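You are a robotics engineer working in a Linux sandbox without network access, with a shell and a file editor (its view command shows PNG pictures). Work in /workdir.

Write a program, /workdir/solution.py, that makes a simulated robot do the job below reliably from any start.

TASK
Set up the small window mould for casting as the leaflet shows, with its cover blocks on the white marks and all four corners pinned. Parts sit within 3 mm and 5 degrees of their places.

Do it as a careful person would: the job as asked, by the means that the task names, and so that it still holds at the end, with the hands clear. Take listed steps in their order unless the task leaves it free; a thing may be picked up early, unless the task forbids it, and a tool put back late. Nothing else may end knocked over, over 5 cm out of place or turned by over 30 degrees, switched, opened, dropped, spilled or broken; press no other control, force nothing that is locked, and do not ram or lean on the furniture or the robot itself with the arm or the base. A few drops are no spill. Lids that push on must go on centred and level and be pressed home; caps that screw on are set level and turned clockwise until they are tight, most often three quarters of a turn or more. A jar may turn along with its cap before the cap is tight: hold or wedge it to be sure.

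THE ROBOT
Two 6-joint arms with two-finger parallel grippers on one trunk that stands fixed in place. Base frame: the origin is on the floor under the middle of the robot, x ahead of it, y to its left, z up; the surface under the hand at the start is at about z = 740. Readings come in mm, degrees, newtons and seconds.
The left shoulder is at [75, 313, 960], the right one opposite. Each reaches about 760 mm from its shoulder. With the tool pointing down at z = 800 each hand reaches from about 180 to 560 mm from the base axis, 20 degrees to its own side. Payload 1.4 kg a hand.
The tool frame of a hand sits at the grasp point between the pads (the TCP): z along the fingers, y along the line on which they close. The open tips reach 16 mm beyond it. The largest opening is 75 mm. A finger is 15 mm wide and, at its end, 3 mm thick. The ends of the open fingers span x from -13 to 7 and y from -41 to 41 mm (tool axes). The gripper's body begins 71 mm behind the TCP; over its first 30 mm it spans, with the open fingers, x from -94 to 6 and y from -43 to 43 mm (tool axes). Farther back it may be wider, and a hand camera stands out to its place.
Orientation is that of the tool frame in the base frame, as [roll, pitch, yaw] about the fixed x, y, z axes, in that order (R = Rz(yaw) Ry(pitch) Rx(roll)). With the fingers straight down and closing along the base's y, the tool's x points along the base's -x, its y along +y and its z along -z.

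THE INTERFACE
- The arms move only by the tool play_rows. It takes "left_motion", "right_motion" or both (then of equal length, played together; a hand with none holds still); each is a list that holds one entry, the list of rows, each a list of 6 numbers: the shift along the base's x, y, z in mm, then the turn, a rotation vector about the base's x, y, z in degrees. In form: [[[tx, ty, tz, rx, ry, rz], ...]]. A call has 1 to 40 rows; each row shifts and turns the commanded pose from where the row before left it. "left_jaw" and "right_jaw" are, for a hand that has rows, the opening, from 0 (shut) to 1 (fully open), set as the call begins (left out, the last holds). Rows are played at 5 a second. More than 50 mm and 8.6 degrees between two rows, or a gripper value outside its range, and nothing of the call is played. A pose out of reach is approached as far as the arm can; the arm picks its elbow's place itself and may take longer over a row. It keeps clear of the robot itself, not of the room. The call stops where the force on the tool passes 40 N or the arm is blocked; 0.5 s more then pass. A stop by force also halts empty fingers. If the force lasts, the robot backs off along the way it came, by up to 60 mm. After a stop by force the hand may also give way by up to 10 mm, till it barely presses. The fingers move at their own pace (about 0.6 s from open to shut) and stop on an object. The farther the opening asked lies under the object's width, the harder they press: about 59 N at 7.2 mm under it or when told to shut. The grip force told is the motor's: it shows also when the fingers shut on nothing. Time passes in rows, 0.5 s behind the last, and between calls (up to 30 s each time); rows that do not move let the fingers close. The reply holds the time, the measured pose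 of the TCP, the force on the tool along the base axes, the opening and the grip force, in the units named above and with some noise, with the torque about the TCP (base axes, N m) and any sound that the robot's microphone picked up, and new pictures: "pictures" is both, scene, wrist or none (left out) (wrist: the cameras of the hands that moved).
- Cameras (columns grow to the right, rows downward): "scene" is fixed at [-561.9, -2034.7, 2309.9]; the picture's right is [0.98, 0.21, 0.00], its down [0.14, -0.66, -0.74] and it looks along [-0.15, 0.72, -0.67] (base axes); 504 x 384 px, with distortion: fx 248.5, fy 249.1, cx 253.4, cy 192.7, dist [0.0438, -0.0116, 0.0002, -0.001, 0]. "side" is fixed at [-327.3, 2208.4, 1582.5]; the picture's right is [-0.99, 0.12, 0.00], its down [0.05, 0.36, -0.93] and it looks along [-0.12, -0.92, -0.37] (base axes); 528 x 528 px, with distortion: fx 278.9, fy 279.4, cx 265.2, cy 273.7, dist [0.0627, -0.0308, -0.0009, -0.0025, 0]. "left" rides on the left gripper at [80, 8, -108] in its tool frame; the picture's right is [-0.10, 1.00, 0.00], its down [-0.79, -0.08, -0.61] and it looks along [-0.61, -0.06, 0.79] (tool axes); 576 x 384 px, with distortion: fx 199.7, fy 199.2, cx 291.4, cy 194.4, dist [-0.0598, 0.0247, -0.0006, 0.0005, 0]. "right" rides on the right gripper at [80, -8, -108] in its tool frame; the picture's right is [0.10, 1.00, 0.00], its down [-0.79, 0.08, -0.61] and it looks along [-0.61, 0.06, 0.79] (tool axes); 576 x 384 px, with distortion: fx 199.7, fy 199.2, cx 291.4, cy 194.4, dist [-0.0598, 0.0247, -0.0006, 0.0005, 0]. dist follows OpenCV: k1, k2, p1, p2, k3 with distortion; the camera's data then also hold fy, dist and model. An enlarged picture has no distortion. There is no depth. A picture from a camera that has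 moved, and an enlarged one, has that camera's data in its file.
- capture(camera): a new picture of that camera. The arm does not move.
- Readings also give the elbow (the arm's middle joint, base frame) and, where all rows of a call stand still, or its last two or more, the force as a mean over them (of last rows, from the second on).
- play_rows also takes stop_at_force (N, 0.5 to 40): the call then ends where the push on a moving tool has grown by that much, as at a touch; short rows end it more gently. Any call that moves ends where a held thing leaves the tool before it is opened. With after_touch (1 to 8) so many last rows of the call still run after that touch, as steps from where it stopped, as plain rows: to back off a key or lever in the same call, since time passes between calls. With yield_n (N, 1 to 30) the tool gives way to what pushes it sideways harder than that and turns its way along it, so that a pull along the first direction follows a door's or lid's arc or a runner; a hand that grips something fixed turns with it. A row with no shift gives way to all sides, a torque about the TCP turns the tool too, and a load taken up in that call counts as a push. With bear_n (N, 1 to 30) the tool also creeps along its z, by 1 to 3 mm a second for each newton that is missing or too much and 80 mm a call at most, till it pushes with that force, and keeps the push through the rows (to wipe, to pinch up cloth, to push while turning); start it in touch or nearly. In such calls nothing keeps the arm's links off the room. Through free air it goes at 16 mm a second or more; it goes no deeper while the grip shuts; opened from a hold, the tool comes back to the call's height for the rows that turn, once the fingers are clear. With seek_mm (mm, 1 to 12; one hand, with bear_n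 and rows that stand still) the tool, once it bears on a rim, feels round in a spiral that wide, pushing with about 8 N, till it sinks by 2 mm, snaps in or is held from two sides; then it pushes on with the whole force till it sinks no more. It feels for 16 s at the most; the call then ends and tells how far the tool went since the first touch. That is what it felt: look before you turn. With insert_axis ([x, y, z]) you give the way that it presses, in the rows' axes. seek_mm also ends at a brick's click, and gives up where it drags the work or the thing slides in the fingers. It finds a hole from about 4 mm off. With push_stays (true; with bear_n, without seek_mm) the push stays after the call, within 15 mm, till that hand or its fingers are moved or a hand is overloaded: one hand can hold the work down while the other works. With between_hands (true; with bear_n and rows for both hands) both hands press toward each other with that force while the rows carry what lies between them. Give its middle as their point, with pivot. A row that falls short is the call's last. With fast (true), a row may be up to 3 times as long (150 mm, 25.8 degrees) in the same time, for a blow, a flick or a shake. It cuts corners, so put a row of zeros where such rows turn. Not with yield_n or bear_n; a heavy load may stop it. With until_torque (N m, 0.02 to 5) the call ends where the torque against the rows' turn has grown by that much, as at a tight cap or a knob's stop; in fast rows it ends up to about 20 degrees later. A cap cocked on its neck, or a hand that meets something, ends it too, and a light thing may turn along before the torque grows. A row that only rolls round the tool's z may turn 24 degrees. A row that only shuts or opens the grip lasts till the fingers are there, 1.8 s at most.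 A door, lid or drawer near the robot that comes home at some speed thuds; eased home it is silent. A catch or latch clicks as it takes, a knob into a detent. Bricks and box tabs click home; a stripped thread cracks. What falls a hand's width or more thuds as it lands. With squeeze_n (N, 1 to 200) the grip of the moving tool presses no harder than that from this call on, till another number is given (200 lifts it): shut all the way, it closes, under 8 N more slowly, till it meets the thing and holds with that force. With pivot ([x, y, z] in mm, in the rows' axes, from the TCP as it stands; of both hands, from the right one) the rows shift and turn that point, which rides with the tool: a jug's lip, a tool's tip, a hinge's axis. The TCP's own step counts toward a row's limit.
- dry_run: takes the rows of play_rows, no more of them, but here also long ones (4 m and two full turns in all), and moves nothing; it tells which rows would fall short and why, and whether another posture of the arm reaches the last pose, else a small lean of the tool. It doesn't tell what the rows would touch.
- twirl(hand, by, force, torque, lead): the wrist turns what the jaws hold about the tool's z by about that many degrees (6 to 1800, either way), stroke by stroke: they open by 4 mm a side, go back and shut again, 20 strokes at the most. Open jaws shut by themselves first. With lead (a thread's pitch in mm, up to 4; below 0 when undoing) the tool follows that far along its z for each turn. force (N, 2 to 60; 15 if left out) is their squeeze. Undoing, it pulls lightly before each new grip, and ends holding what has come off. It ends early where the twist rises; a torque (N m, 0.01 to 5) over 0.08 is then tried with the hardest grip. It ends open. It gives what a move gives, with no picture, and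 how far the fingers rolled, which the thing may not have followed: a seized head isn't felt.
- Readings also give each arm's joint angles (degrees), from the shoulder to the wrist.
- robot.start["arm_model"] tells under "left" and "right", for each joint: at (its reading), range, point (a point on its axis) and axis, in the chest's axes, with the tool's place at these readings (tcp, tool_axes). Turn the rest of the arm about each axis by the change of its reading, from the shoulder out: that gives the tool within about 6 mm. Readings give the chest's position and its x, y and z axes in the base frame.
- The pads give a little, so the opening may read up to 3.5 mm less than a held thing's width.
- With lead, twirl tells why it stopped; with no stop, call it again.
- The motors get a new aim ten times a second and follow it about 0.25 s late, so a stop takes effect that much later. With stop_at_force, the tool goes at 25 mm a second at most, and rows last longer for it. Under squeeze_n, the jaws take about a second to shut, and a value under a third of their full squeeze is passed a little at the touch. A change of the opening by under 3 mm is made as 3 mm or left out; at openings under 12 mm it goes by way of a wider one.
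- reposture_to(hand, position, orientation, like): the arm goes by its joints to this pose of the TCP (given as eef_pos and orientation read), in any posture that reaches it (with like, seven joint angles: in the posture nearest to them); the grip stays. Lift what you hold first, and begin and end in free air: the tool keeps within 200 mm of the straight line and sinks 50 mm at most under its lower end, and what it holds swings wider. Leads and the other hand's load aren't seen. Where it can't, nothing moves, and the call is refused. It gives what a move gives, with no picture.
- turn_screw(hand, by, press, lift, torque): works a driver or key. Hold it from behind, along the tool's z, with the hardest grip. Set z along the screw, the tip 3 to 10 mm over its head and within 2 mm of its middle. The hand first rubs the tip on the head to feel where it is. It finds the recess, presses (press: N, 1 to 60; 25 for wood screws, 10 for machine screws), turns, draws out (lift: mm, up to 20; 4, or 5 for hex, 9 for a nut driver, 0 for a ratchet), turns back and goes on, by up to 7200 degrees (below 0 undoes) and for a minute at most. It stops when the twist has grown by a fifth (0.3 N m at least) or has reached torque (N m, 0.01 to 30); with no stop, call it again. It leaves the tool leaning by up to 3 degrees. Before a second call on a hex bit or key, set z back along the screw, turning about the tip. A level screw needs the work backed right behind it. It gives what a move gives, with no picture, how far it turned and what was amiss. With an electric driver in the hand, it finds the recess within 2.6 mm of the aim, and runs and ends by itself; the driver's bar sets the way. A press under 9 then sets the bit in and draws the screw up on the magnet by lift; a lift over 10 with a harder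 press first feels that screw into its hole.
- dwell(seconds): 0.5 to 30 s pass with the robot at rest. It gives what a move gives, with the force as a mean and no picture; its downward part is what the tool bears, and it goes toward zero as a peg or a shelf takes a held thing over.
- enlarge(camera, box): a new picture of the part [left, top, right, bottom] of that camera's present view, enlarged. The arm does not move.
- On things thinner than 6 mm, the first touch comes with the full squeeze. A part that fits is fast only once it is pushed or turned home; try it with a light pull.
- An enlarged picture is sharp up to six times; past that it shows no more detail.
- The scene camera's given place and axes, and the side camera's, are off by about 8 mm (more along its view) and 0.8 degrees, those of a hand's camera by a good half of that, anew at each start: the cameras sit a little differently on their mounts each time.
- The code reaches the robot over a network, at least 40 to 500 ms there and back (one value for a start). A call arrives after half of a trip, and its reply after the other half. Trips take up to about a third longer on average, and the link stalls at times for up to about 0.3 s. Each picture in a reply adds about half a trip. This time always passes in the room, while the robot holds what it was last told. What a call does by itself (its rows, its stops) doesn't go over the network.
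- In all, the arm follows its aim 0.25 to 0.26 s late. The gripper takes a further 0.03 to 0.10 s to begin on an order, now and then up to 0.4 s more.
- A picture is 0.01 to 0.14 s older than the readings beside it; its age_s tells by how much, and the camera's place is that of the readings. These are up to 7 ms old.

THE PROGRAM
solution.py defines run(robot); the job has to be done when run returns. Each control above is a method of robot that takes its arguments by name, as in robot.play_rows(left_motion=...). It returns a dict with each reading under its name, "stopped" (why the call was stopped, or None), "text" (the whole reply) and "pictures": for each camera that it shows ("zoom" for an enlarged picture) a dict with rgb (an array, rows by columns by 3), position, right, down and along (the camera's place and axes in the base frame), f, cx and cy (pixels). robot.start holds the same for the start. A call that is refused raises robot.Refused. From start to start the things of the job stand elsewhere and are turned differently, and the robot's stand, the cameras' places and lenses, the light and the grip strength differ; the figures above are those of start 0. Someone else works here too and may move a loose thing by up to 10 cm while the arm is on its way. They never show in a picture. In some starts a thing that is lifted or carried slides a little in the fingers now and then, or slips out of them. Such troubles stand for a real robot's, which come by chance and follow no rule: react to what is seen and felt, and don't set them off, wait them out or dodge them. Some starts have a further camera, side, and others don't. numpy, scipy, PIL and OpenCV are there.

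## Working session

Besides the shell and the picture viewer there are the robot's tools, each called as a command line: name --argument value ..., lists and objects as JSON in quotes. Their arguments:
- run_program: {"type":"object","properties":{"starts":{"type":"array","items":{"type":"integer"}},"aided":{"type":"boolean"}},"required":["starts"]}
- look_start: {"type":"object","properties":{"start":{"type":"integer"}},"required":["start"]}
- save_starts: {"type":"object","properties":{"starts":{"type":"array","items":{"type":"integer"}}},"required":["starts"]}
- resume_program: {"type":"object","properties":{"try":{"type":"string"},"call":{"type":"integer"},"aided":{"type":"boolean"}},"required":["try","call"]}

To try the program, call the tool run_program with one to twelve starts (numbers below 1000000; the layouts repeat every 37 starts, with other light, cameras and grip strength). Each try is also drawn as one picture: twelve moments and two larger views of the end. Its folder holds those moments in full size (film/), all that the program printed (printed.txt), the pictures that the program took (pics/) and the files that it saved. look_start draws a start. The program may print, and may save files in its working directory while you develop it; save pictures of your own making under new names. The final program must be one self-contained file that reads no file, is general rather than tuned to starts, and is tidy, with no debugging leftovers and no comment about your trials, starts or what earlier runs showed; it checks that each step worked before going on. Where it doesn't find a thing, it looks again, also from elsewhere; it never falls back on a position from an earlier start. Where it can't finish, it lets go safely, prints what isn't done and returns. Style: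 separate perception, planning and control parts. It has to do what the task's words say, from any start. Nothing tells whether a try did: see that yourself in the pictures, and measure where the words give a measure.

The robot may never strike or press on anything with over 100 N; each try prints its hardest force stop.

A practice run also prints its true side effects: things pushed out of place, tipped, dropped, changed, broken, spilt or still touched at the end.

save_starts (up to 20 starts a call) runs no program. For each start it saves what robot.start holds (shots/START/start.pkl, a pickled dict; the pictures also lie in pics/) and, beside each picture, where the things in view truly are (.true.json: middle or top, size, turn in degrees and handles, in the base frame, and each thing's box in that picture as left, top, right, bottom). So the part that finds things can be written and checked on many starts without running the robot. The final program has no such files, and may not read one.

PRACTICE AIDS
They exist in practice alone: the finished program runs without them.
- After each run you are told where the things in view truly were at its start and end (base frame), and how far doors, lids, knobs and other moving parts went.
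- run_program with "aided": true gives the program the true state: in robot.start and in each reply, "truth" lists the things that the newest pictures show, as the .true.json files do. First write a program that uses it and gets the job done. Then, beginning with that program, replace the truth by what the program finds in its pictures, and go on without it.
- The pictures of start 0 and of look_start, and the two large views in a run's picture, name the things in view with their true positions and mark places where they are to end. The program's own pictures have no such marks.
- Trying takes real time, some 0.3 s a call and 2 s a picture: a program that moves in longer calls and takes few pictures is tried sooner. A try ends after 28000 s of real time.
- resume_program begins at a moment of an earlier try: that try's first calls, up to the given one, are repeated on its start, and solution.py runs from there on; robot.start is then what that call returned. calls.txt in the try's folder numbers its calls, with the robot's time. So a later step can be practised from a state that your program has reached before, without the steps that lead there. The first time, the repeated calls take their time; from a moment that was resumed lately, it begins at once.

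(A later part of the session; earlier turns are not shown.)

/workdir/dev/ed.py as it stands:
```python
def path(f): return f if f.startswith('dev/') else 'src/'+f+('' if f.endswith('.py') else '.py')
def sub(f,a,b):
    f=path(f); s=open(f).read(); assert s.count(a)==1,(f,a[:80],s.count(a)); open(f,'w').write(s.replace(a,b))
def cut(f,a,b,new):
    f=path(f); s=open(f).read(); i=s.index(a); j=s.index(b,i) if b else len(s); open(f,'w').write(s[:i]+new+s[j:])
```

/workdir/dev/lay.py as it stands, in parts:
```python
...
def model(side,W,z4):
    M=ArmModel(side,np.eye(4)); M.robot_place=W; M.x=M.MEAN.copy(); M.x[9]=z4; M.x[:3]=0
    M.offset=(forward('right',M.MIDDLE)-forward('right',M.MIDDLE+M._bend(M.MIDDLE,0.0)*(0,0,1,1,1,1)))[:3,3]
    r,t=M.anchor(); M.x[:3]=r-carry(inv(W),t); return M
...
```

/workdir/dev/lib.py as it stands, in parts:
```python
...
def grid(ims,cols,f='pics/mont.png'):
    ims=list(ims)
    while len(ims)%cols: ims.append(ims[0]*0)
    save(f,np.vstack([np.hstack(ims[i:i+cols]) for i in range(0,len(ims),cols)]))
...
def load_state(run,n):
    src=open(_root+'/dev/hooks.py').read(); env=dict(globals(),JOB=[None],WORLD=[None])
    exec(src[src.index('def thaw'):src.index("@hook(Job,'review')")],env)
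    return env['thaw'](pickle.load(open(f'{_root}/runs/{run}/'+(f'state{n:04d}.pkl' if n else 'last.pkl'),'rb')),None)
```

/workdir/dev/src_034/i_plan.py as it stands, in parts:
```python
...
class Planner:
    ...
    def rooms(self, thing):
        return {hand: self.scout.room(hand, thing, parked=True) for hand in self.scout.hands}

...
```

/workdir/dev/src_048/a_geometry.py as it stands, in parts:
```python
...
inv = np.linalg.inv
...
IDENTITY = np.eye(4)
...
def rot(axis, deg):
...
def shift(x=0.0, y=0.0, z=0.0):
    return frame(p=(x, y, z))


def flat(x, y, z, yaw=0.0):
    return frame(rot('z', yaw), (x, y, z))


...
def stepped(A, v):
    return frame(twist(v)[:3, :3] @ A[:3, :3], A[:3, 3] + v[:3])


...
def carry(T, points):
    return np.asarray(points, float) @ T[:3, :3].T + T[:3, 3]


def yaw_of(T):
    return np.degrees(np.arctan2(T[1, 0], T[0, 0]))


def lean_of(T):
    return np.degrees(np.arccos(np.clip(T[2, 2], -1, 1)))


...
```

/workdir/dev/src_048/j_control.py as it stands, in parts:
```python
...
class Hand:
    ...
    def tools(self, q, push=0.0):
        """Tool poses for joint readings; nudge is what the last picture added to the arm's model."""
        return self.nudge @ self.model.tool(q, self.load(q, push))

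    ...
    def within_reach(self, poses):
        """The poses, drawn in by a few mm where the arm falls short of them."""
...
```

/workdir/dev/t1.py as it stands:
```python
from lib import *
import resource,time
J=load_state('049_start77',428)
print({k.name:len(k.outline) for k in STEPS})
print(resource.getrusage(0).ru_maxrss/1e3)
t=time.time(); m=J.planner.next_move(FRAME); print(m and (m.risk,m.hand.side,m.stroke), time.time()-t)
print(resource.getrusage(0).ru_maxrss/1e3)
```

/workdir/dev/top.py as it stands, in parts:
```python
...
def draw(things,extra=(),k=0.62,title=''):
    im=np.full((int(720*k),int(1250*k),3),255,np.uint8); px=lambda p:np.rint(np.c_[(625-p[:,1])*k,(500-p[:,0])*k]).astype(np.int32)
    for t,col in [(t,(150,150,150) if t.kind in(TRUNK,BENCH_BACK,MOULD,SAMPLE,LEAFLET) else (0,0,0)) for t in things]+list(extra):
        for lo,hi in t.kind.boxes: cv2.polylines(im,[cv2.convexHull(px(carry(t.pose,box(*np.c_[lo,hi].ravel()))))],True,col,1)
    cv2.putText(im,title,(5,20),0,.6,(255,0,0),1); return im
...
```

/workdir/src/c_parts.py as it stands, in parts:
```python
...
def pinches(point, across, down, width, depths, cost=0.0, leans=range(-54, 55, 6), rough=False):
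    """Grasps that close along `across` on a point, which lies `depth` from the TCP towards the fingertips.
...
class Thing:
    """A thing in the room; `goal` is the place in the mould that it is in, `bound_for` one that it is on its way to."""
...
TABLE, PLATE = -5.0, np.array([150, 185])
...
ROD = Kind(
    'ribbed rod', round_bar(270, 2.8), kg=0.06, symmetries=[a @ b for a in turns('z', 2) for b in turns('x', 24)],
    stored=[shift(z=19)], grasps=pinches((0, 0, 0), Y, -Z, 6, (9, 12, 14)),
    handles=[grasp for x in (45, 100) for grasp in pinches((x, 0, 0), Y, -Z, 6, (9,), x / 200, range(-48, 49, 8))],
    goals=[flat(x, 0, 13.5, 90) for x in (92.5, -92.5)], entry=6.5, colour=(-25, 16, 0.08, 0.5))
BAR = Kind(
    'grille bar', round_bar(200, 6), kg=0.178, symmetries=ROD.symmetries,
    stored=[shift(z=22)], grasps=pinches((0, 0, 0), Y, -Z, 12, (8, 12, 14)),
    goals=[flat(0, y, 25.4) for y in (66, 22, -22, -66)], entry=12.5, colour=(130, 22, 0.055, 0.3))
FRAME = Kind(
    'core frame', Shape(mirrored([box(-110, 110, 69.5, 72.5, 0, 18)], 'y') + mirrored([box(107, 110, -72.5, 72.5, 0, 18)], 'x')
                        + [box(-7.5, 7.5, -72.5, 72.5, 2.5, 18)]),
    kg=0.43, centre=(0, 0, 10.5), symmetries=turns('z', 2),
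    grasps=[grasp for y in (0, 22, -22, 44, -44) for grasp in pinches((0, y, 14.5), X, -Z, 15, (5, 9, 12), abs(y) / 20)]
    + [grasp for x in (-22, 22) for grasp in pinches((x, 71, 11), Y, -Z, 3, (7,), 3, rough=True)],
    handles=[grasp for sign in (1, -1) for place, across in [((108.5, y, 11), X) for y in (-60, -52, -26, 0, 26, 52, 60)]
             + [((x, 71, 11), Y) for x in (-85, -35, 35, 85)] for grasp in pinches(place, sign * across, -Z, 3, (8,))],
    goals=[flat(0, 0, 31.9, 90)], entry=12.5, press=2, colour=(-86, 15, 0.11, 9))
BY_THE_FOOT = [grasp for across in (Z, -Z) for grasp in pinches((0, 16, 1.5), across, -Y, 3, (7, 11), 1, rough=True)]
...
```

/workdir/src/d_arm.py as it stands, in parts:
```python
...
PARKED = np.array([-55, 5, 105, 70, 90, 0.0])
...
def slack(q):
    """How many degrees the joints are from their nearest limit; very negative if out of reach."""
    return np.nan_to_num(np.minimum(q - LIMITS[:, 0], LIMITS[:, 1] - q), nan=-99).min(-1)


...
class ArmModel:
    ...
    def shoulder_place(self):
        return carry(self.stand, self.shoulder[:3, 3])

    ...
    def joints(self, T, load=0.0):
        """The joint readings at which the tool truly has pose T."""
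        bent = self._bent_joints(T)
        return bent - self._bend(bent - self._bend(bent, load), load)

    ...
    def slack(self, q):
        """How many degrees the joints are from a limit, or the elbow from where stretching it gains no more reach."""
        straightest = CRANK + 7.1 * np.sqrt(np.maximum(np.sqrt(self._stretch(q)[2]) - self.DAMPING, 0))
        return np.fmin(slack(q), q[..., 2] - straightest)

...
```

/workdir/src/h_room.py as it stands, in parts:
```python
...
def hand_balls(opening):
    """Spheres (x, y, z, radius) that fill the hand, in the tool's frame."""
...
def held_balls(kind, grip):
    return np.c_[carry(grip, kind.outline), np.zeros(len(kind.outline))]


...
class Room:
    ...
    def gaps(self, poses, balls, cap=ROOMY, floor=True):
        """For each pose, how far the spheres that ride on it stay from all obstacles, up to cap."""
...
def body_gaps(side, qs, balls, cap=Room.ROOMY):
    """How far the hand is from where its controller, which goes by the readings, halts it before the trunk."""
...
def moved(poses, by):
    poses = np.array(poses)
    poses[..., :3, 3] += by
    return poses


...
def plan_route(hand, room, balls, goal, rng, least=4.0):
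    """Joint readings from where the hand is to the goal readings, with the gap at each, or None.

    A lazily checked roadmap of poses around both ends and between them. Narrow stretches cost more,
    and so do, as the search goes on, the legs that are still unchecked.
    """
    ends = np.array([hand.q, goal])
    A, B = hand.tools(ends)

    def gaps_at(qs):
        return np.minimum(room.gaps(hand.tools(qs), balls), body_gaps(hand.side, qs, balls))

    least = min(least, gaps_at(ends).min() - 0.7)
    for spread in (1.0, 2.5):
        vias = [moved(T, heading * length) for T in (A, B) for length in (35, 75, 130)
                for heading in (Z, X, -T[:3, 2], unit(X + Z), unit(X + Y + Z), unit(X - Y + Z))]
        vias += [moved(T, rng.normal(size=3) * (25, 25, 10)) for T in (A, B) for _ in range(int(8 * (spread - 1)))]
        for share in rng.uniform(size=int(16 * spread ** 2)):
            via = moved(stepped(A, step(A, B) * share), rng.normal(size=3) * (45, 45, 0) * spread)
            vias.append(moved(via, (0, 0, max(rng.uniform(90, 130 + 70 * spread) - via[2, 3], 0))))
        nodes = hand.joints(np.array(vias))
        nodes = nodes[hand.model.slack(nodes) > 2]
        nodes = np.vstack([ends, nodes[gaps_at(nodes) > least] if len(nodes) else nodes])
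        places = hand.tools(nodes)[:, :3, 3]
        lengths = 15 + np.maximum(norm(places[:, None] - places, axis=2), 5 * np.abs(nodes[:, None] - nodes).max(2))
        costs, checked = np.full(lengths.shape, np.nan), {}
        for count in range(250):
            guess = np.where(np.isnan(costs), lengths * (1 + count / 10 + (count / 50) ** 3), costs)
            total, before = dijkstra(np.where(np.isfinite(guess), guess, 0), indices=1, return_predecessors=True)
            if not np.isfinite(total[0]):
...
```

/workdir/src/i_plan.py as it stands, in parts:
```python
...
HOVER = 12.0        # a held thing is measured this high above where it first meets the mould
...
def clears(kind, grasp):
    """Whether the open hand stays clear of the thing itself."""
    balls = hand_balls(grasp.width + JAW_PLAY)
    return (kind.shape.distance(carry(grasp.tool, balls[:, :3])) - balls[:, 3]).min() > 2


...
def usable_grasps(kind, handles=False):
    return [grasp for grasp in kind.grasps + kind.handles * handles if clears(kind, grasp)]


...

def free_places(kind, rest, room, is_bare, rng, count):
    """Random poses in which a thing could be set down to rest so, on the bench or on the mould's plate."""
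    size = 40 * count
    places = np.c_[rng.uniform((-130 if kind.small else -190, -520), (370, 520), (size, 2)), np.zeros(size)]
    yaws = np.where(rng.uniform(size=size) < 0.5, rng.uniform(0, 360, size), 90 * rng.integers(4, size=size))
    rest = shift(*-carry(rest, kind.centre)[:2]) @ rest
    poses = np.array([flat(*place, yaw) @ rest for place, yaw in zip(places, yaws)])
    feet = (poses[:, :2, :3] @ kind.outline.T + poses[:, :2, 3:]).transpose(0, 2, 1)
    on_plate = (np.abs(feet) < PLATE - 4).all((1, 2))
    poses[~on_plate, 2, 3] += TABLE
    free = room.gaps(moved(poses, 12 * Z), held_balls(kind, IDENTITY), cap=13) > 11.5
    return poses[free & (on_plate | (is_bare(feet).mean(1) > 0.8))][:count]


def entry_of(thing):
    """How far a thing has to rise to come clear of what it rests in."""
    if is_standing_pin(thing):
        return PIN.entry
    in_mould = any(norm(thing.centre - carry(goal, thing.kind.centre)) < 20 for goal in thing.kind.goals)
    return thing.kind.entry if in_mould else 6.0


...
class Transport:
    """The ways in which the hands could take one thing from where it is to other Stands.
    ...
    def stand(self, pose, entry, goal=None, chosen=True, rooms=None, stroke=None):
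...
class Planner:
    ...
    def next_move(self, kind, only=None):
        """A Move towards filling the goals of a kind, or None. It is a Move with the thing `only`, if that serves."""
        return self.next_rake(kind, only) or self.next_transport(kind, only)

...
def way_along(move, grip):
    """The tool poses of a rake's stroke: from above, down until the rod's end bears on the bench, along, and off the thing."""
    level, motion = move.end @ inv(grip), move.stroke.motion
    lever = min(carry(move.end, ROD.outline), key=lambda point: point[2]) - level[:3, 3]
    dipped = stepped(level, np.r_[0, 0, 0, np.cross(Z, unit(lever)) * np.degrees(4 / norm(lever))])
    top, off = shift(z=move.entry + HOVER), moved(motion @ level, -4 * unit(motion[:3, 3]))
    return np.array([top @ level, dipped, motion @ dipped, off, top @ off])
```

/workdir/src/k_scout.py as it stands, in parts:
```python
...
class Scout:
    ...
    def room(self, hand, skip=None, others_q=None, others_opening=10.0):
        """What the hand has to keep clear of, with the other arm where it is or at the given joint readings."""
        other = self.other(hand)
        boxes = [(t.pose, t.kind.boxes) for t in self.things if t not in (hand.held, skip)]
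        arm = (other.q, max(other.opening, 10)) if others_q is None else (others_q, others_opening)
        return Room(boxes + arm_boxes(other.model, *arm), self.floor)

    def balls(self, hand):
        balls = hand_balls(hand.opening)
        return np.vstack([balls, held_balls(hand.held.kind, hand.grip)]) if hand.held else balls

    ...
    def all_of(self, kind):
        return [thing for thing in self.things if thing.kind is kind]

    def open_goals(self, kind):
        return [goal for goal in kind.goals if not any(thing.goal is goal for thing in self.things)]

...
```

```bash
cd /workdir && export OMP_NUM_THREADS=1; cat > dev/ee.py <<'E'
from ed import *
cut('i_plan','def free_places(','def entry_of','''def free_places(kind, rest, room, is_bare, rng, count):
    """Random poses in which a thing could be set down to rest so, on the bench or on the mould's plate."""
    rest, found = shift(*-carry(rest, kind.centre)[:2]) @ rest, []
    for _ in range(count // 25 + 1):
        places = rng.uniform((-130 if kind.small else -190, -520), (370, 520), (1000, 2))
        yaws = np.where(rng.uniform(size=1000) < 0.5, rng.uniform(0, 360, 1000), 90 * rng.integers(4, size=1000))
        poses = np.array([flat(*place, 0, yaw) @ rest for place, yaw in zip(places, yaws)])
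        feet = (poses[:, :2, :3] @ kind.outline.T + poses[:, :2, 3:]).transpose(0, 2, 1)
        on_plate = (np.abs(feet) < PLATE - 4).all((1, 2))
        poses[~on_plate, 2, 3] += TABLE
        free = room.gaps(moved(poses, 12 * Z), held_balls(kind, IDENTITY), cap=13) > 11.5
        found += list(poses[free & (on_plate | (is_bare(feet).mean(1) > 0.8))])
        if len(found) >= count:
            break
    return found[:count]


''')
E
python dev/ee.py; grep -v "^    " runs/049_start90/log.txt | grep -v "picked\|lower\|CHECK" | cut -c1-190 | tail -22; cat dev/top.py | head -40; cd dev; python t1.py
```

```text
REVIEW 659 cover block True [ 0.3  0.2 -0. ] [0.3 0.3]
MOVE 667 ribbed rod left risk10.2 [ -35. -378.] lean51 -> [92.  0.] lean42 goal grip[-0.5  0.  14. ] askew0
STATE 691 cpu 427
REVIEW 694 cover block True [ 0.7 -0.2 -1. ] [0.9 0.4]
REVIEW 697 cover block True [ 0.3  0.2 -0. ] [0.3 0.3]
MOVE 705 grille bar left risk3.9 [ -45. -223.] lean19 -> [  0. -22.] lean12 goal grip[-0.5  0.   8. ] askew0
STATE 726 cpu 432
MOVE 731 grille bar right risk4.2 [ -37. -338.] lean18 -> [ 0. 66.] lean35 goal grip[-0.5  0.   8. ] askew0
STATE 752 cpu 434
MOVE 756 grille bar right risk4.2 [ -40. -299.] lean6 -> [ 0. 22.] lean31 goal grip[-0.5  0.   8. ] askew0
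STATE 782 cpu 436
MOVE 786 grille bar right risk4.0 [ -42. -264.] lean6 -> [  0. -66.] lean16 goal grip[-0.5  0.   8. ] askew0
STATE 809 cpu 438
no core frame can be taken to its place
STATE 809 cpu 446
  stock core frame [((265.0), (-68.0), (0.94), (0.24)), ((244.0), (-67.0), (0.63), (0.36))] FALLEN
  IDENT 826 core frame at [265. -68.   6.] z-axis [-0. -0.  1.]
no core frame can be taken to its place
STATE 826 cpu 466
EXC RuntimeError('dev limit') ['run:3029', 'run:2904', 'finish:2889', 'work:2859']
calls 826 t 3560.5 cpu 463 placed 10
wall {'reposture_to': 1, 'nreposture_to': 2, 'play_rows': 1233, 'nplay_rows': 527, 'play_rowsP': 243, 'nplay_rowsP': 177, 'enlarge': 131, 'nenlarge': 120}
from lib import *
def draw(things,extra=(),k=0.62,title=''):
    im=np.full((int(720*k),int(1250*k),3),255,np.uint8); px=lambda p:np.rint(np.c_[(625-p[:,1])*k,(500-p[:,0])*k]).astype(np.int32)
    for t,col in [(t,(150,150,150) if t.kind in(TRUNK,BENCH_BACK,MOULD,SAMPLE,LEAFLET) else (0,0,0)) for t in things]+list(extra):
        for lo,hi in t.kind.boxes: cv2.polylines(im,[cv2.convexHull(px(carry(t.pose,box(*np.c_[lo,hi].ravel()))))],True,col,1)
    cv2.putText(im,title,(5,20),0,.6,(255,0,0),1); return im
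if __name__=='__main__':
    ims=[]
    for r in sys.argv[1:]:
        J=load_state(r,int(sorted(glob.glob(f'runs/{r}/state*'))[0][-8:-4])); ims.append(draw(J.things,title=r))
    grid(ims,2)
{'cover block': 71, 'ribbed rod': 25, 'grille bar': 200, 'core frame': 258, 'long wall': 97, 'short wall': 102, 'corner pin': 134}
100.08
(np.float64(8.179114027333346), 'left', None) 2.454007387161255
119.92
```

```bash
cd /workdir && cat src/j_control.py; cat dev/q2.py
```

```text
# ============================================================================ control: one hand

class Trouble(Exception):
    """A step did not go as planned."""


class Hand:
    """Moves one arm and takes its pictures. Poses are true ones in the world; q are joint readings.

    The joints stick, so slow moves carry a dither that is just strong enough to free them.
    """

    DITHER, DITHER_PER_TORQUE = np.array([0.55, 0.35, -0.62, 0.46, 0.5, 0.38]), np.array([0, 0.095, 0, 0, 0, 0])
    STIFFNESS = np.array([1.4, 1.4, 1.4, 0.17, 0.17, 0.17])
    FULL_OPENING = 75.0

    def __init__(self, robot, side):
        self.robot, self.side = robot, side
        self.held, self.grip, self.held_width, self.nudge, self.wood = None, None, 0.0, np.eye(4), []
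        self._read(robot.start)
        self.model = ArmModel(side, inv(self.reading) @ camera_pose(robot.start['pictures'][side]))
        self.aim, self.bias, self.adrift, self.halts = self.reading, np.zeros(6), True, 0

    def _read(self, reply):
        turn = Rotation.from_euler('xyz', reply[self.side + '_orientation'], degrees=True)
        self.reading = frame(turn.as_matrix(), reply[self.side + '_eef_pos'])
        self.q, self.opening = backward(self.side, self.reading), reply[self.side + '_opening']
        self.posture = [float(angle) for angle in reply[self.side + '_joint angles']]
        self._place_held()
        return reply

    def _call(self, control, **arguments):
        try:
            return self._read(getattr(self.robot, control)(**arguments))
        except self.robot.Refused as refusal:
            self.aim, self.adrift = self.reading, True
            raise Trouble(f'the {self.side} arm refused: {refusal}') from None

    def _place_held(self):
        if self.held:
            self.held.pose = self.tool @ self.grip

    @property
    def weight(self):
        return 9.81 * self.held.kind.kg if self.held else 0.0

    def load(self, q, push=0.0):
        """The joint torques from what is held, while it or else the fingertips bear down on something with `push` N."""
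        force = self.weight - np.asarray(push, float)[..., None]
        if not force.any():
            return np.zeros(q.shape)
        place = FLANGE @ sided(self.side, self.grip @ shift(*self.held.kind.centre) if self.held else shift(z=15))
        return force * gravity_torques(q, [(5, 1 / 9.81, place[:3, 3])])

    def tools(self, q, push=0.0):
        """Tool poses for joint readings; nudge is what the last picture added to the arm's model."""
        return self.nudge @ self.model.tool(q, self.load(q, push))

    @property
    def tool(self):
        return self.tools(self.q)

    def believe(self, camera):
        """Takes the camera to be at this pose, for as long as the hand stays near."""
        self.nudge = camera @ inv(self.tool @ self.model.seat) @ self.nudge
        self._place_held()

    def joints(self, poses, push=0.0):
        poses = inv(self.nudge) @ poses
        qs = self.model.joints(poses)
        load = self.load(qs, push)
        return self.model.joints(poses, load) if load.any() else qs

    def reaches(self, poses, spare=0.5):
        return np.asarray(self.model.slack(self.joints(poses)) > spare)

    def within_reach(self, poses):
        """The poses, drawn in by a few mm where the arm falls short of them."""
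        for _ in range(4):
            short = ~self.reaches(poses)
            if not short.any():
                return poses
            poses = moved(poses, short[..., None] * unit(self.model.shoulder_place - poses[..., :3, 3]))
        raise Trouble(f'a pose is out of the {self.side} arm\'s reach')

    def _play(self, aims):
        """Sends the arm through joint aims, one row each, or several where a step is too long for a row."""
        rows = []
        for pose in forward(self.side, aims):
            for part in way(self.aim, pose, pace=34) if norm(step(self.aim, pose) * (1, 1, 1, 6, 6, 6)) > 48 else [pose]:
                row = step(self.aim, part).round(1)
                self.aim = stepped(self.aim, row)
                rows.append(row.tolist())
        for first in range(0, len(rows), 40):
            reply = self._call('play_rows', **{self.side + '_motion': [rows[first:first + 40]]})
            stopped = reply['stopped'] or ('out of reach' in reply['text'] and 'it does not get any farther')
            if stopped or (self.held and not self.still_holds()):
                self.aim, self.bias, self.adrift = self.reading, np.zeros(6), True
                raise Trouble(f'the {self.side} arm stopped: ' + (stopped or 'its fingers are empty'))

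    def _aims(self, qs, push=0.0):
        return qs + self.bias - self.load(qs, push) / self.STIFFNESS

    def _dithered(self, aims, strength, rest):
        """The aims, with `rest` more rows at the last, shaken by a dither that dies away at the end."""
        aims = np.vstack([aims, np.tile(aims[-1], (rest, 1))])
        strength = np.r_[strength * np.ones(len(aims) - rest), np.linspace(1.2, 0.8, rest - 2), 0.45, 0]
        torques = np.abs(gravity_torques(aims, LINK_MASSES) + self.load(aims))
        beat = (-1.0) ** np.arange(len(aims)) * strength
        return aims + beat[:, None] * (self.DITHER + self.DITHER_PER_TORQUE * torques)

    def resync(self):
        """Gives the arm, in free air, an absolute pose to hold, so that later rows add up from a known place."""
        aim = forward(self.side, self._aims(self.q))
        place, turn = aim[:3, 3].round(1), Rotation.from_matrix(aim[:3, :3]).as_euler('xyz', degrees=True).round(1)
        self._call('reposture_to', hand=self.side, position=place.tolist(), orientation=turn.tolist(), like=self.posture)
        self.aim, self.adrift, self.halts = frame(Rotation.from_euler('xyz', turn, degrees=True).as_matrix(), place), False, 0

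    def travel(self, qs, gaps, rest=3):
        """Follows a route, the slower the less room there is."""
        aims = np.vstack([backward(self.side, self.aim), self._aims(qs[1:])])
        sizes = stride(forward(self.side, aims), aims) + 1e-3
        pace = np.interp(np.minimum(gaps[1:], gaps[:-1]), (8, 15, 25), (4, 8, 22 if self.held else 32))
        way = np.cumsum(sizes) - sizes / 2
        pace = np.minimum(pace, 7 + 0.4 * np.minimum(way, sizes.sum() - way))
        pace = (pace + 0.4 * np.abs(way[:, None] - way)).min(1)
        clock = np.r_[0, np.cumsum(sizes / pace)]
        ticks = np.linspace(0, clock[-1], int(clock[-1]) + 2)[1:]
        rows = np.stack([np.interp(ticks, clock, column) for column in aims.T], 1)
        self._play(self._dithered(rows, np.interp(np.interp(ticks, clock[1:], pace), (8, 12), (1.1, 0)), rest))

    def glide(self, poses, push=0.0, rest=8, dither=1.2):
        """A slow move with one row for each pose."""
        qs = self.joints(self.within_reach(poses), push)
        self._play(self._dithered(self._aims(qs, push), dither, rest))

    def settle(self, pose, tolerance=0.9, tries=5):
        """Comes to rest at a pose close by, in free air. Returns what is left of the way there."""
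        pose = self.within_reach(pose)
        for attempt in range(tries):
            self.glide(pose[None], rest=13)
            self.bias = np.clip(self.bias + (self.joints(pose) - self.q) * (0.8 if attempt == 0 else 0.5), -1.5, 1.5)
            miss = step(self.tool, pose)
            if norm(miss[:3] * (1, 1, 0.6)) < tolerance and norm(miss[3:]) < tolerance / 2:
                break
        return miss

    def _stand_still(self, **options):
        return self._call('play_rows', **{self.side + '_motion': [[[0.0] * 6] * 2]}, **options)

    def set_jaw(self, width, squeeze=200):
        self._stand_still(squeeze_n=squeeze, **{self.side + '_jaw': min(width / self.FULL_OPENING, 1.0)})

    def close_on(self, thing, grasp):
        """Shuts the fingers. Tells whether they stand as they would on the thing, which then counts as held."""
        self.set_jaw(0, thing.kind.squeeze)
        if max(grasp.width * (0.55 if grasp.rough else 1) - 3.8, 1.0) < self.opening < grasp.width + 1.5 + 3 * grasp.rough:
            self.held, self.grip, self.held_width = thing, inv(grasp.tool), self.opening
            self._place_held()
        return self.held is not None

    def still_holds(self):
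        return self.opening > 0.4 * self.held_width

    def shoot(self, focus=()):
        """A Shot from here, with an enlarged picture of each group of points in focus."""
        pictures = [self._stand_still(pictures='wrist')['pictures'][self.side]]
        camera, view = self.tool @ self.model.seat, View(pictures[0])
        size = np.array([view.width, view.height])
        for points in focus:
            local = carry(inv(camera), points)
            pixels = view.project(local[view.shows(local)])
            if len(pixels):
                half = size / 2 * max(((np.ptp(pixels, axis=0) + 30) / size).max(), 0.22)
                middle = np.clip((pixels.min(0) + pixels.max(0)) / 2, half, size - half)
                if half[0] < 0.36 * size[0]:
                    corners = np.r_[middle - half, middle + half].round().astype(int).tolist()
                    pictures.append(self.robot.enlarge(camera=self.side, box=corners)['pictures']['zoom'])
        return Shot(pictures, camera, self.model.camera_spread(self.q), self.model.seat, self.opening)
import sys; sys.path.insert(0,'dev')
from lib import *
ims=[]
xs,ys=np.arange(680,200,-2.),np.arange(720,-720,-2.)
P=np.stack(np.broadcast_arrays(xs[:,None],ys[None],-5.),-1)
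for r in sys.argv[1:]:
    S,D=load2('runs/'+r); tot=np.zeros(P.shape); W=np.zeros(P.shape[:2])+1e-9
    for d in D['shots'][:45]:
        if 'camera' not in d: continue
        sh,_=shot2(d); L=carry(inv(sh.camera),P); v=sh.views[0]; u=v.project(L).astype(np.float32)
        w=cv2.remap(sh.unmasked,u,None,cv2.INTER_LINEAR)**4*(L[...,2]>0.42*norm(L,axis=2))*(300/norm(L,axis=2))**12
        tot+=w[...,None]*cv2.remap(v.image,u,None,cv2.INTER_LINEAR); W+=w
    im=(tot/W[...,None]).astype(np.uint8).copy()
    px=lambda x,y:(int((720-y)/2),int((680-x)/2))
    for lo,hi in BENCH_BACK.boxes: cv2.rectangle(im,px(*lo[:2]),px(*hi[:2]),(255,0,0),1)
    cv2.putText(im,r[4:]+str((-D['things'][0][1][:2,3]).round()),(5,15),0,.5,(0,0,255),1); ims.append(im)
grid(ims,2)
```

```bash
cd /workdir && export OMP_NUM_THREADS=1; python dev/q2.py 049_start90 049_start79 049_start100 049_start106; cat > dev/t2.py <<'E'
from lib import *
J=load_state('049_start90',809)
fr=J.all_of(FRAME)[0]; print(fr.centre,yaw_of(fr.pose),[h.model.shoulder_place.round() for h in J.hands],[h.model.offset for h in J.hands])
drags=Transport(J,fr,grasps=usable_grasps(FRAME,handles=True))
st=drags.stand(fr.pose,-HOVER); print('finite',np.isfinite(st.risks).sum(1))
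for h in (0,1):
  for g in np.argsort(st.risks[h])[:6]:
    T=fr.pose@FRAME.symmetries[st.symmetry[h,g]]@drags.tools[g]; print(h,round(st.risks[h,g],1),T[:3,3].round(),round(180-lean_of(T)),T[:3,2].round(2))
st0=drags.stand(fr.pose,-HOVER,rooms=(None,None)); print('hope',np.isfinite(st0.risks).sum(1))
for h in (0,1):
  for g in np.argsort(st0.risks[h])[:6]:
    T=fr.pose@FRAME.symmetries[st0.symmetry[h,g]]@drags.tools[g]; H=J.hands[h]; print(h,round(st0.risks[h,g],1),T[:3,3].round(),round(180-lean_of(T)),T[:3,2].round(2),H.model.slack(H.joints(T)).round(1),drags.rooms[h].gaps(T[None],hand_balls(12)))
E
cd dev; python t2.py
```

```text
Traceback (most recent call last):
  File "/workdir/dev/t2.py", line 3, in <module>
    fr=J.all_of(FRAME)[0]; print(fr.centre,yaw_of(fr.pose),[h.model.shoulder_place.round() for h in J.hands],[h.model.offset for h in J.hands])
       ~~~~~~~~~~~~~~~^^^
IndexError: list index out of range
```

View /workdir/pics/mont.png

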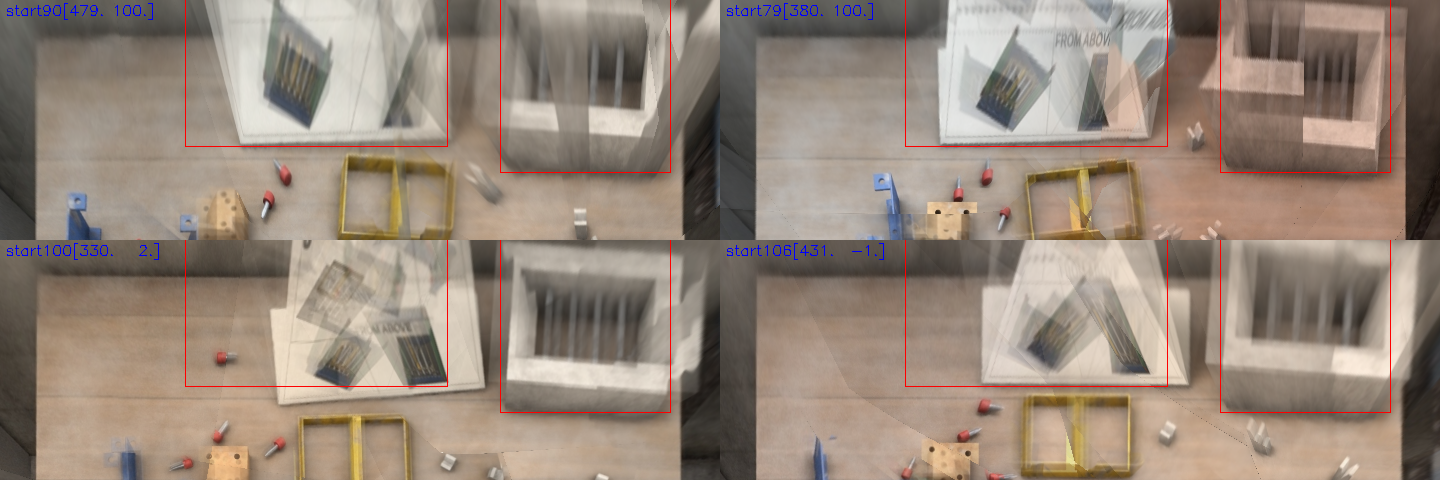

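```bash
cd /workdir && export OMP_NUM_THREADS=1; sed -i "s/J=load_state('049_start90',809)/J=load_state('049_start90',782)\nfor t in J.all_of(BAR):\n    if t.goal is None: t.goal=t.pose=J.open_goals(BAR)[0]/" dev/t2.py; cd dev; python t2.py; cat q3.py
```

```text
[264.45 -67.7    5.5 ] 86.5244270307082 [array([-419.,  203.,  214.]), array([-414., -402.,  213.])] [array([ 0.28, -3.08, -0.94]), array([ 6.22, -0.71,  0.12])]
finite [0 0]
0 inf [260. -67.  12.] 54 [ 0.81 -0.05 -0.59]
0 inf [257. -67.  14.] 54 [ 0.81 -0.05 -0.59]
0 inf [254. -67.  16.] 54 [ 0.81 -0.05 -0.59]
0 inf [260. -67.  12.] 48 [ 0.74 -0.05 -0.67]
0 inf [257. -67.  15.] 48 [ 0.74 -0.05 -0.67]
0 inf [255. -67.  17.] 48 [ 0.74 -0.05 -0.67]
1 inf [260. -67.  12.] 54 [ 0.81 -0.05 -0.59]
1 inf [257. -67.  14.] 54 [ 0.81 -0.05 -0.59]
1 inf [254. -67.  16.] 54 [ 0.81 -0.05 -0.59]
1 inf [260. -67.  12.] 48 [ 0.74 -0.05 -0.67]
1 inf [257. -67.  15.] 48 [ 0.74 -0.05 -0.67]
1 inf [255. -67.  17.] 48 [ 0.74 -0.05 -0.67]
hope [3 0]
0 0.7 [211. -64.  16.] 54 [ 0.81 -0.05 -0.59] 12.7 [-14.63]
0 1.1 [213. -65.  14.] 54 [ 0.81 -0.05 -0.59] 10.1 [-12.87]
0 1.3 [239.  43.  11.] 48 [ 0.74 -0.05 -0.67] 6.0 [-20.7]
0 inf [199.  25.  13.] 24 [-0.02 -0.41 -0.91] -99.0 [1.5]
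0 inf [199.  24.  13.] 18 [-0.02 -0.31 -0.95] -99.0 [1.86]
0 inf [199.  24.  14.] 12 [-0.01 -0.21 -0.98] -99.0 [2.31]
1 inf [260. -67.  12.] 54 [ 0.81 -0.05 -0.59] -99.0 [-7.36]
1 inf [257. -67.  14.] 54 [ 0.81 -0.05 -0.59] -99.0 [-11.2]
1 inf [254. -67.  16.] 54 [ 0.81 -0.05 -0.59] -99.0 [-13.8]
1 inf [260. -67.  12.] 48 [ 0.74 -0.05 -0.67] -99.0 [-8.68]
1 inf [257. -67.  15.] 48 [ 0.74 -0.05 -0.67] -99.0 [-11.52]
1 inf [255. -67.  17.] 48 [ 0.74 -0.05 -0.67] -99.0 [-12.71]
import sys; sys.path.insert(0,'dev')
from lib import *
import rk
run='048_start63'
S,D=load2('runs/'+run); shots=[]; wood={}
J=load_state(run,112)
J.things=[t for t in J.things if t.kind is not BENCH_BACK]+[Thing(SAMPLE,np.eye(4))]+[Thing(LEAFLET,p) for p in leaflet_poses(J.is_bare)]
for d in D['shots']:
    if d['n']<80 and 'camera' in d:
        sh,th=shot2(d); sh.side=d['side']; w=wood_tones(sh,th); shots.append(sh)
        if w is not None: wood.setdefault(d['side'],[]).append(w)
for sh in shots: sh.wood=np.median(wood[sh.side],0)
print(len(shots)); C=Chart(shots[2:],J.things)
F=find_things(C,PIN,J.things,3); print([(t.centre,t.dev) for t in F])
J.things+=F[:1]
os.environ['K']='P'; grid([rk.trial(J,run)],1)
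```

```bash
cd /workdir && export OMP_NUM_THREADS=1; cat > dev/t2.py <<'E'
from lib import *
J=load_state('049_start90',782)
for t in J.all_of(BAR):
    if t.goal is None: t.goal=t.pose=J.open_goals(BAR)[0]
fr=J.all_of(FRAME)[0]; ALL=J.things
fam={}
for skew in (0,6,-6,12,-12,20,-20):
  fam['end',skew]=[g for s in (1,-1) for y in (-62,-56,-48,-30,0,30,48,56,62) for z,dep in ((11,8),(12,12)) for g in pinches((108.5,y,z),s*rot('z',skew)@X,-Z,3,(dep,),leans=range(-56,57,2))]
for skew in (0,6,-6,12,-12):
  fam['mid',skew]=[g for s in (1,) for y in (-60,-52,-44,44,52,60) for z,dep in ((14.5,12),(14.5,9)) for g in pinches((0,y,z),s*rot('z',skew)@X,-Z,15,(dep,),leans=range(-56,57,2))]
for roll in (10,-10,20,-20,30,-30,40,-40):
  fam['side',roll]=[g for s in (1,-1) for x in (-90,-60,-30,30,60,90) for g in pinches((x,71,12),s*rot('x',roll)@Y,rot('x',roll)@-Z,10,(10,),leans=range(-48,49,8))]
for name,ks in (('blocks',(ROD,BAR)),('rods',(BAR,)),('all',())):
  J.things=[t for t in ALL if t.kind not in ks]; print(name)
  for k,G in fam.items():
    G=[g for g in G if clears(FRAME,g)] if name=='blocks' else G; fam[k]=G
    if not G: continue
    d=Transport(J,fr,grasps=G); st=d.stand(fr.pose,-HOVER)
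    for h in (0,1):
      if np.isfinite(st.risks[h]).any():
        g=np.argmin(st.risks[h]); T=fr.pose@FRAME.symmetries[st.symmetry[h,g]]@d.tools[g]; print('  ',k,h,np.isfinite(st.risks[h]).sum(),round(st.risks[h,g],1),T[:3,3].round(),round(180-lean_of(T)))
E
cd dev; python t2.py; grep -l "DRAG" ../runs/*/log.txt | while read f; do echo $f $(grep DRAG $f | cut -c1-110); done
```

```text
blocks
   ('end', 0) 1 6 0.5 [ 201. -173.   15.] 46
   ('end', 6) 1 8 0.4 [ 201. -173.   15.] 46
   ('end', -6) 1 3 2.3 [ 204. -172.   11.] 50
   ('side', -20) 1 2 2.0 [ 185. -160.   14.] 44
   ('side', -30) 0 32 2.4 [194.  26.  16.] 30
   ('side', -30) 1 19 2.7 [ 183. -156.   15.] 34
   ('side', -40) 0 8 3.8 [193.  27.  15.] 40
   ('side', -40) 1 2 4.5 [ 182. -152.   15.] 40
rods
   ('end', 0) 1 6 0.5 [ 201. -173.   15.] 46
   ('end', 6) 1 8 0.4 [ 201. -173.   15.] 46
   ('end', -6) 1 2 2.3 [ 204. -172.   11.] 50
   ('side', -20) 1 2 2.0 [ 185. -160.   14.] 44
   ('side', -30) 0 32 2.4 [194.  26.  16.] 30
   ('side', -30) 1 19 2.7 [ 183. -156.   15.] 34
   ('side', -40) 0 8 3.8 [193.  27.  15.] 40
   ('side', -40) 1 2 4.5 [ 182. -152.   15.] 40
all
   ('end', 0) 1 6 0.5 [ 201. -173.   15.] 46
   ('end', 6) 1 8 0.4 [ 201. -173.   15.] 46
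   ('end', -6) 1 2 2.3 [ 204. -172.   11.] 50
   ('side', -20) 1 2 2.0 [ 185. -160.   14.] 44
   ('side', -30) 0 32 2.4 [194.  26.  16.] 30
   ('side', -30) 1 19 2.7 [ 183. -156.   15.] 34
   ('side', -40) 0 8 3.9 [191.  -4.  15.] 40
   ('side', -40) 1 2 4.5 [ 182. -152.   15.] 40
../runs/045_start32/log.txt MOVE 750 core frame left risk12.9 [280. 8.] lean42 -> [280. 8.] lean42 DRAG to [249. 8.] turn -9 grip[ -
../runs/046_start1/log.txt MOVE 869 core frame left risk13.8 [266. -17.] lean42 -> [266. -17.] lean42 DRAG to [256. -5.] turn -1 grip[ -
../runs/046_start32/log.txt MOVE 651 core frame left risk13.2 [279. 8.] lean42 -> [279. 8.] lean42 DRAG to [251. 9.] turn -8 grip[ -
../runs/049_start103/log.txt MOVE 845 core frame right risk10.1 [278. -17.] lean42 -> [278. -17.] lean42 DRAG to [252. -94.] turn 5 grip[-1
```

```bash
cd /workdir && export OMP_NUM_THREADS=1; cat > dev/ee.py <<'E'
from ed import *
sub('c_parts','''    handles=[grasp for sign in (1, -1) for place, across in [((108.5, y, 11), X) for y in (-60, -52, -26, 0, 26, 52, 60)]
             + [((x, 71, 11), Y) for x in (-85, -35, 35, 85)] for grasp in pinches(place, sign * across, -Z, 3, (8,))],
''','''    handles=[grasp for sign in (1, -1) for y in (0, 26, -26, 52, -52, 58, -58, 62, -62)
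             for grasp in pinches((108.5, y, 11.5), sign * X, -Z, 3, (8, 12), leans=range(-52, 53, 2 if abs(y) > 55 else 4))]
    + [grasp for sign in (1, -1) for x in (-85, -35, 35, 85) for grasp in pinches((x, 71, 11), sign * Y, -Z, 3, (8,))],
''')
E
python dev/ee.py; cat dev/p1.py | head -20; for z in -2 0 2; do Z=$z K=F python dev/rk.py 049_start90 049_start106 2>&1 | tail -12; done;  K=F python dev/rk.py 049_start90 049_start106 049_start77 049_start103
```

```text
import sys; sys.path.insert(0,'dev')
from lib import *
class FakeHand:
    STIFFNESS=Hand.STIFFNESS; held=None; q=PARKED
    def __init__(s,m): s.model=m; s.side=m.side
def fake(things,hands):
    J=Scout.__new__(Scout); J.phantoms=[]; J.things,J.hands,J.rng,J.floor,J.is_bare=things,hands,np.random.default_rng(0),TABLE,lambda f:np.ones(f.shape[:2]); return J
def simulate(things,hands,steps=None):
    J=fake(things,hands); P=Planner(J); out=[]
    for k in STEPS:
        if str(STEPS.index(k)) not in (steps or os.environ.get('K','0123456')):
            for t,g in zip(J.all_of(k),k.goals): t.pose=g; t.goal=g
            continue
        line=k.name.split()[0][:5]+':'; t0=time.time()
        for _ in range(14):
            loose=[t for t in J.all_of(k) if t.goal is None]
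            if not J.open_goals(k) or not loose: break
            m=P.next_move(k)
            if m is None:
                line+=' FAIL['+' '.join('%.0f,%.0f:%.1f'%(*t.centre[:2],Transport(J,t,[],0).awkwardness) for t in loose)+']'
049_start90 c=[-7, -10]
   frame NONE 8s
049_start106 c=[-6, -5]
   frame right r11.7 lean36 DRAG 6s
   frame right r5.0 lean42 goal 0s
049_start90 c=[1, -2]
   frame NONE 8s
049_start106 c=[3, 3]
   frame right r10.5 lean40 DRAG 7s
   frame right r4.7 lean42 goal 0s
049_start90 c=[10, 6]
   frame right r13.5 lean52 DRAG 7s
   frame right r6.2 lean48 goal 0s
049_start106 c=[11, 12]
   frame right r10.3 lean40 DRAG 7s
   frame right r4.7 lean42 goal 0s
049_start90 c=[1, 4]
   frame right r13.7 lean52 DRAG 7s
   frame right r6.3 lean48 goal 0s
049_start106 c=[23, -2]
   frame left r10.9 lean36 DRAG 6s
   frame right r4.8 lean42 goal 0s
049_start77 c=[4, 5]
049_start103 c=[-4, 5]
   frame right r9.9 lean32 DRAG 7s
   frame right r4.6 lean36 goal 0s
```

```bash
cd /workdir && export OMP_NUM_THREADS=1; ls runs/049_start90/state03* runs/049_start90/state04*; cat > dev/t3.py <<'E'
from lib import *
import top
n=int(sorted(glob.glob('../runs/049_start90/state03*'))[1][-8:-4])
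J=load_state('049_start90',n)
m=J.planner.next_move(ROD); H=m.hand; print(H.side,m.risk,m.stroke is not None, carry(inv(m.grasp.tool),[0,0,0]))
for h in J.hands: h.q=PARKED.copy(); h.nudge=np.eye(4)
H.held,H.grip,H.opening=m.thing,inv(m.grasp.tool),5
m.thing.pose=m.start
T=shift(z=entry_of(m.thing)+HOVER)@m.start@m.grasp.tool; H.q=H.joints(T)
tools=way_along(m,H.grip); g=H.joints(H.within_reach(tools[0]))
room=J.room(H); b=J.balls(H)
print(H.q,g, room.gaps(H.tools(np.array([H.q,g])),b), body_gaps(H.side,np.array([H.q,g]),b))
for i in range(3):
    t=time.time(); r=plan_route(H,room,b,g,J.rng); print(r and (len(r[0]),r[1].min()),time.time()-t)
qs=np.linspace(H.q,g,12); print(room.gaps(H.tools(qs),b), body_gaps(H.side,qs,b))
grid([top.draw(J.things,[(Thing(ROD,P@H.grip),(255,0,0)) for P in H.tools(qs)])],1,'../pics/mont.png')
E
cd dev; python t3.py
```

```text
runs/049_start90/state0311.pkl
runs/049_start90/state0333.pkl
runs/049_start90/state0372.pkl
runs/049_start90/state0425.pkl
runs/049_start90/state0480.pkl
left 14.855442866187209 True [99.5  0.   9. ]
[  65.27   69.18   56.32    9.75   75.88 -105.87] [-10.8   67.98  53.01  -2.1  109.44  77.99] [16.52 23.88] [34. 34.]
None 4.261784315109253
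None 3.9466912746429443
None 3.652662754058838
[  16.52   -4.24  -35.47  -71.02 -101.28 -123.29 -134.13 -131.3  -113.03  -78.67  -28.91   23.88] [34. 34. 34. 34. 34. 34. 34. 34. 34. 34. 34. 34.]
```

```bash
cd /workdir && export OMP_NUM_THREADS=1; sed -n 1,108p src/a_geometry.py | grep -A6 "^def step\|^def stepped\|^def nudged\|^def way\|^def lean_of\|^def turn_towards"; grep -n PARKED src/d_arm.py; cat > dev/ee.py <<'E'
from ed import *
sub('h_room','''        nodes = hand.joints(np.array(vias))
''','''        for share in rng.uniform(size=int(30 * (spread - 1))):
            via = hand.tools(ends[0] + share * (goal - ends[0]))
            inward = (hand.model.shoulder_place - via[:3, 3]) * rng.uniform(0, 0.4)
            vias.append(stepped(via, np.r_[inward[:2], rng.uniform(110, 220) - via[2, 3], np.degrees(np.cross(Z, via[:3, 2]))]))
        nodes = hand.joints(np.array(vias))
''')
sub('h_room','''    A lazily checked roadmap of poses around both ends and between them. Narrow stretches cost more,
    and so do, as the search goes on, the legs that are still unchecked.
''','''    A lazily checked roadmap of poses around both ends and between them, on a second try also with the hand more upright.
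    Narrow stretches cost more, and so do, as the search goes on, the legs that are still unchecked.
''')
E
python dev/ee.py; cd dev; python t3.py
```

```text
def turn_towards(direction):
    return rot('z', np.degrees(np.arctan2(direction[1], direction[0])))


def frame(R=None, p=(0, 0, 0)):
    T = IDENTITY.copy()
    if R is not None:
--
def step(A, B):
    """Shift and turn, along and about the base axes, that lead from pose A to pose B."""
    return np.r_[B[:3, 3] - A[:3, 3], rotvec(B[:3, :3] @ A[:3, :3].T)]


def stepped(A, v):
    return frame(twist(v)[:3, :3] @ A[:3, :3], A[:3, 3] + v[:3])


def way(start, *ends, pace=2.5):
    """Poses that lead from start through the ends in straight steps of `pace` mm at most."""
    poses = []
    for end in ends:
        v = step(start, end)
        count = int(max(norm(v[:3]), 4 * norm(v[3:])) / pace) + 1
        poses += [stepped(start, v * (i + 1) / count) for i in range(count)]
--
def lean_of(T):
    return np.degrees(np.arccos(np.clip(T[2, 2], -1, 1)))


def wrap(deg, period=360.0):
    return (deg + period / 2) % period - period / 2

11:PARKED = np.array([-55, 5, 105, 70, 90, 0.0])
left 14.855442866187209 True [99.5  0.   9. ]
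[  65.27   69.18   56.32    9.75   75.88 -105.87] [-10.8   67.98  53.01  -2.1  109.44  77.99] [16.52 23.88] [34. 34.]
(224, np.float64(5.737022399902344)) 3.671269178390503
(196, np.float64(10.145661354064941)) 3.279695987701416
(205, np.float64(8.998270988464355)) 2.090240478515625
[  16.52   -4.24  -35.47  -71.02 -101.28 -123.29 -134.13 -131.3  -113.03  -78.67  -28.91   23.88] [34. 34. 34. 34. 34. 34. 34. 34. 34. 34. 34. 34.]
```

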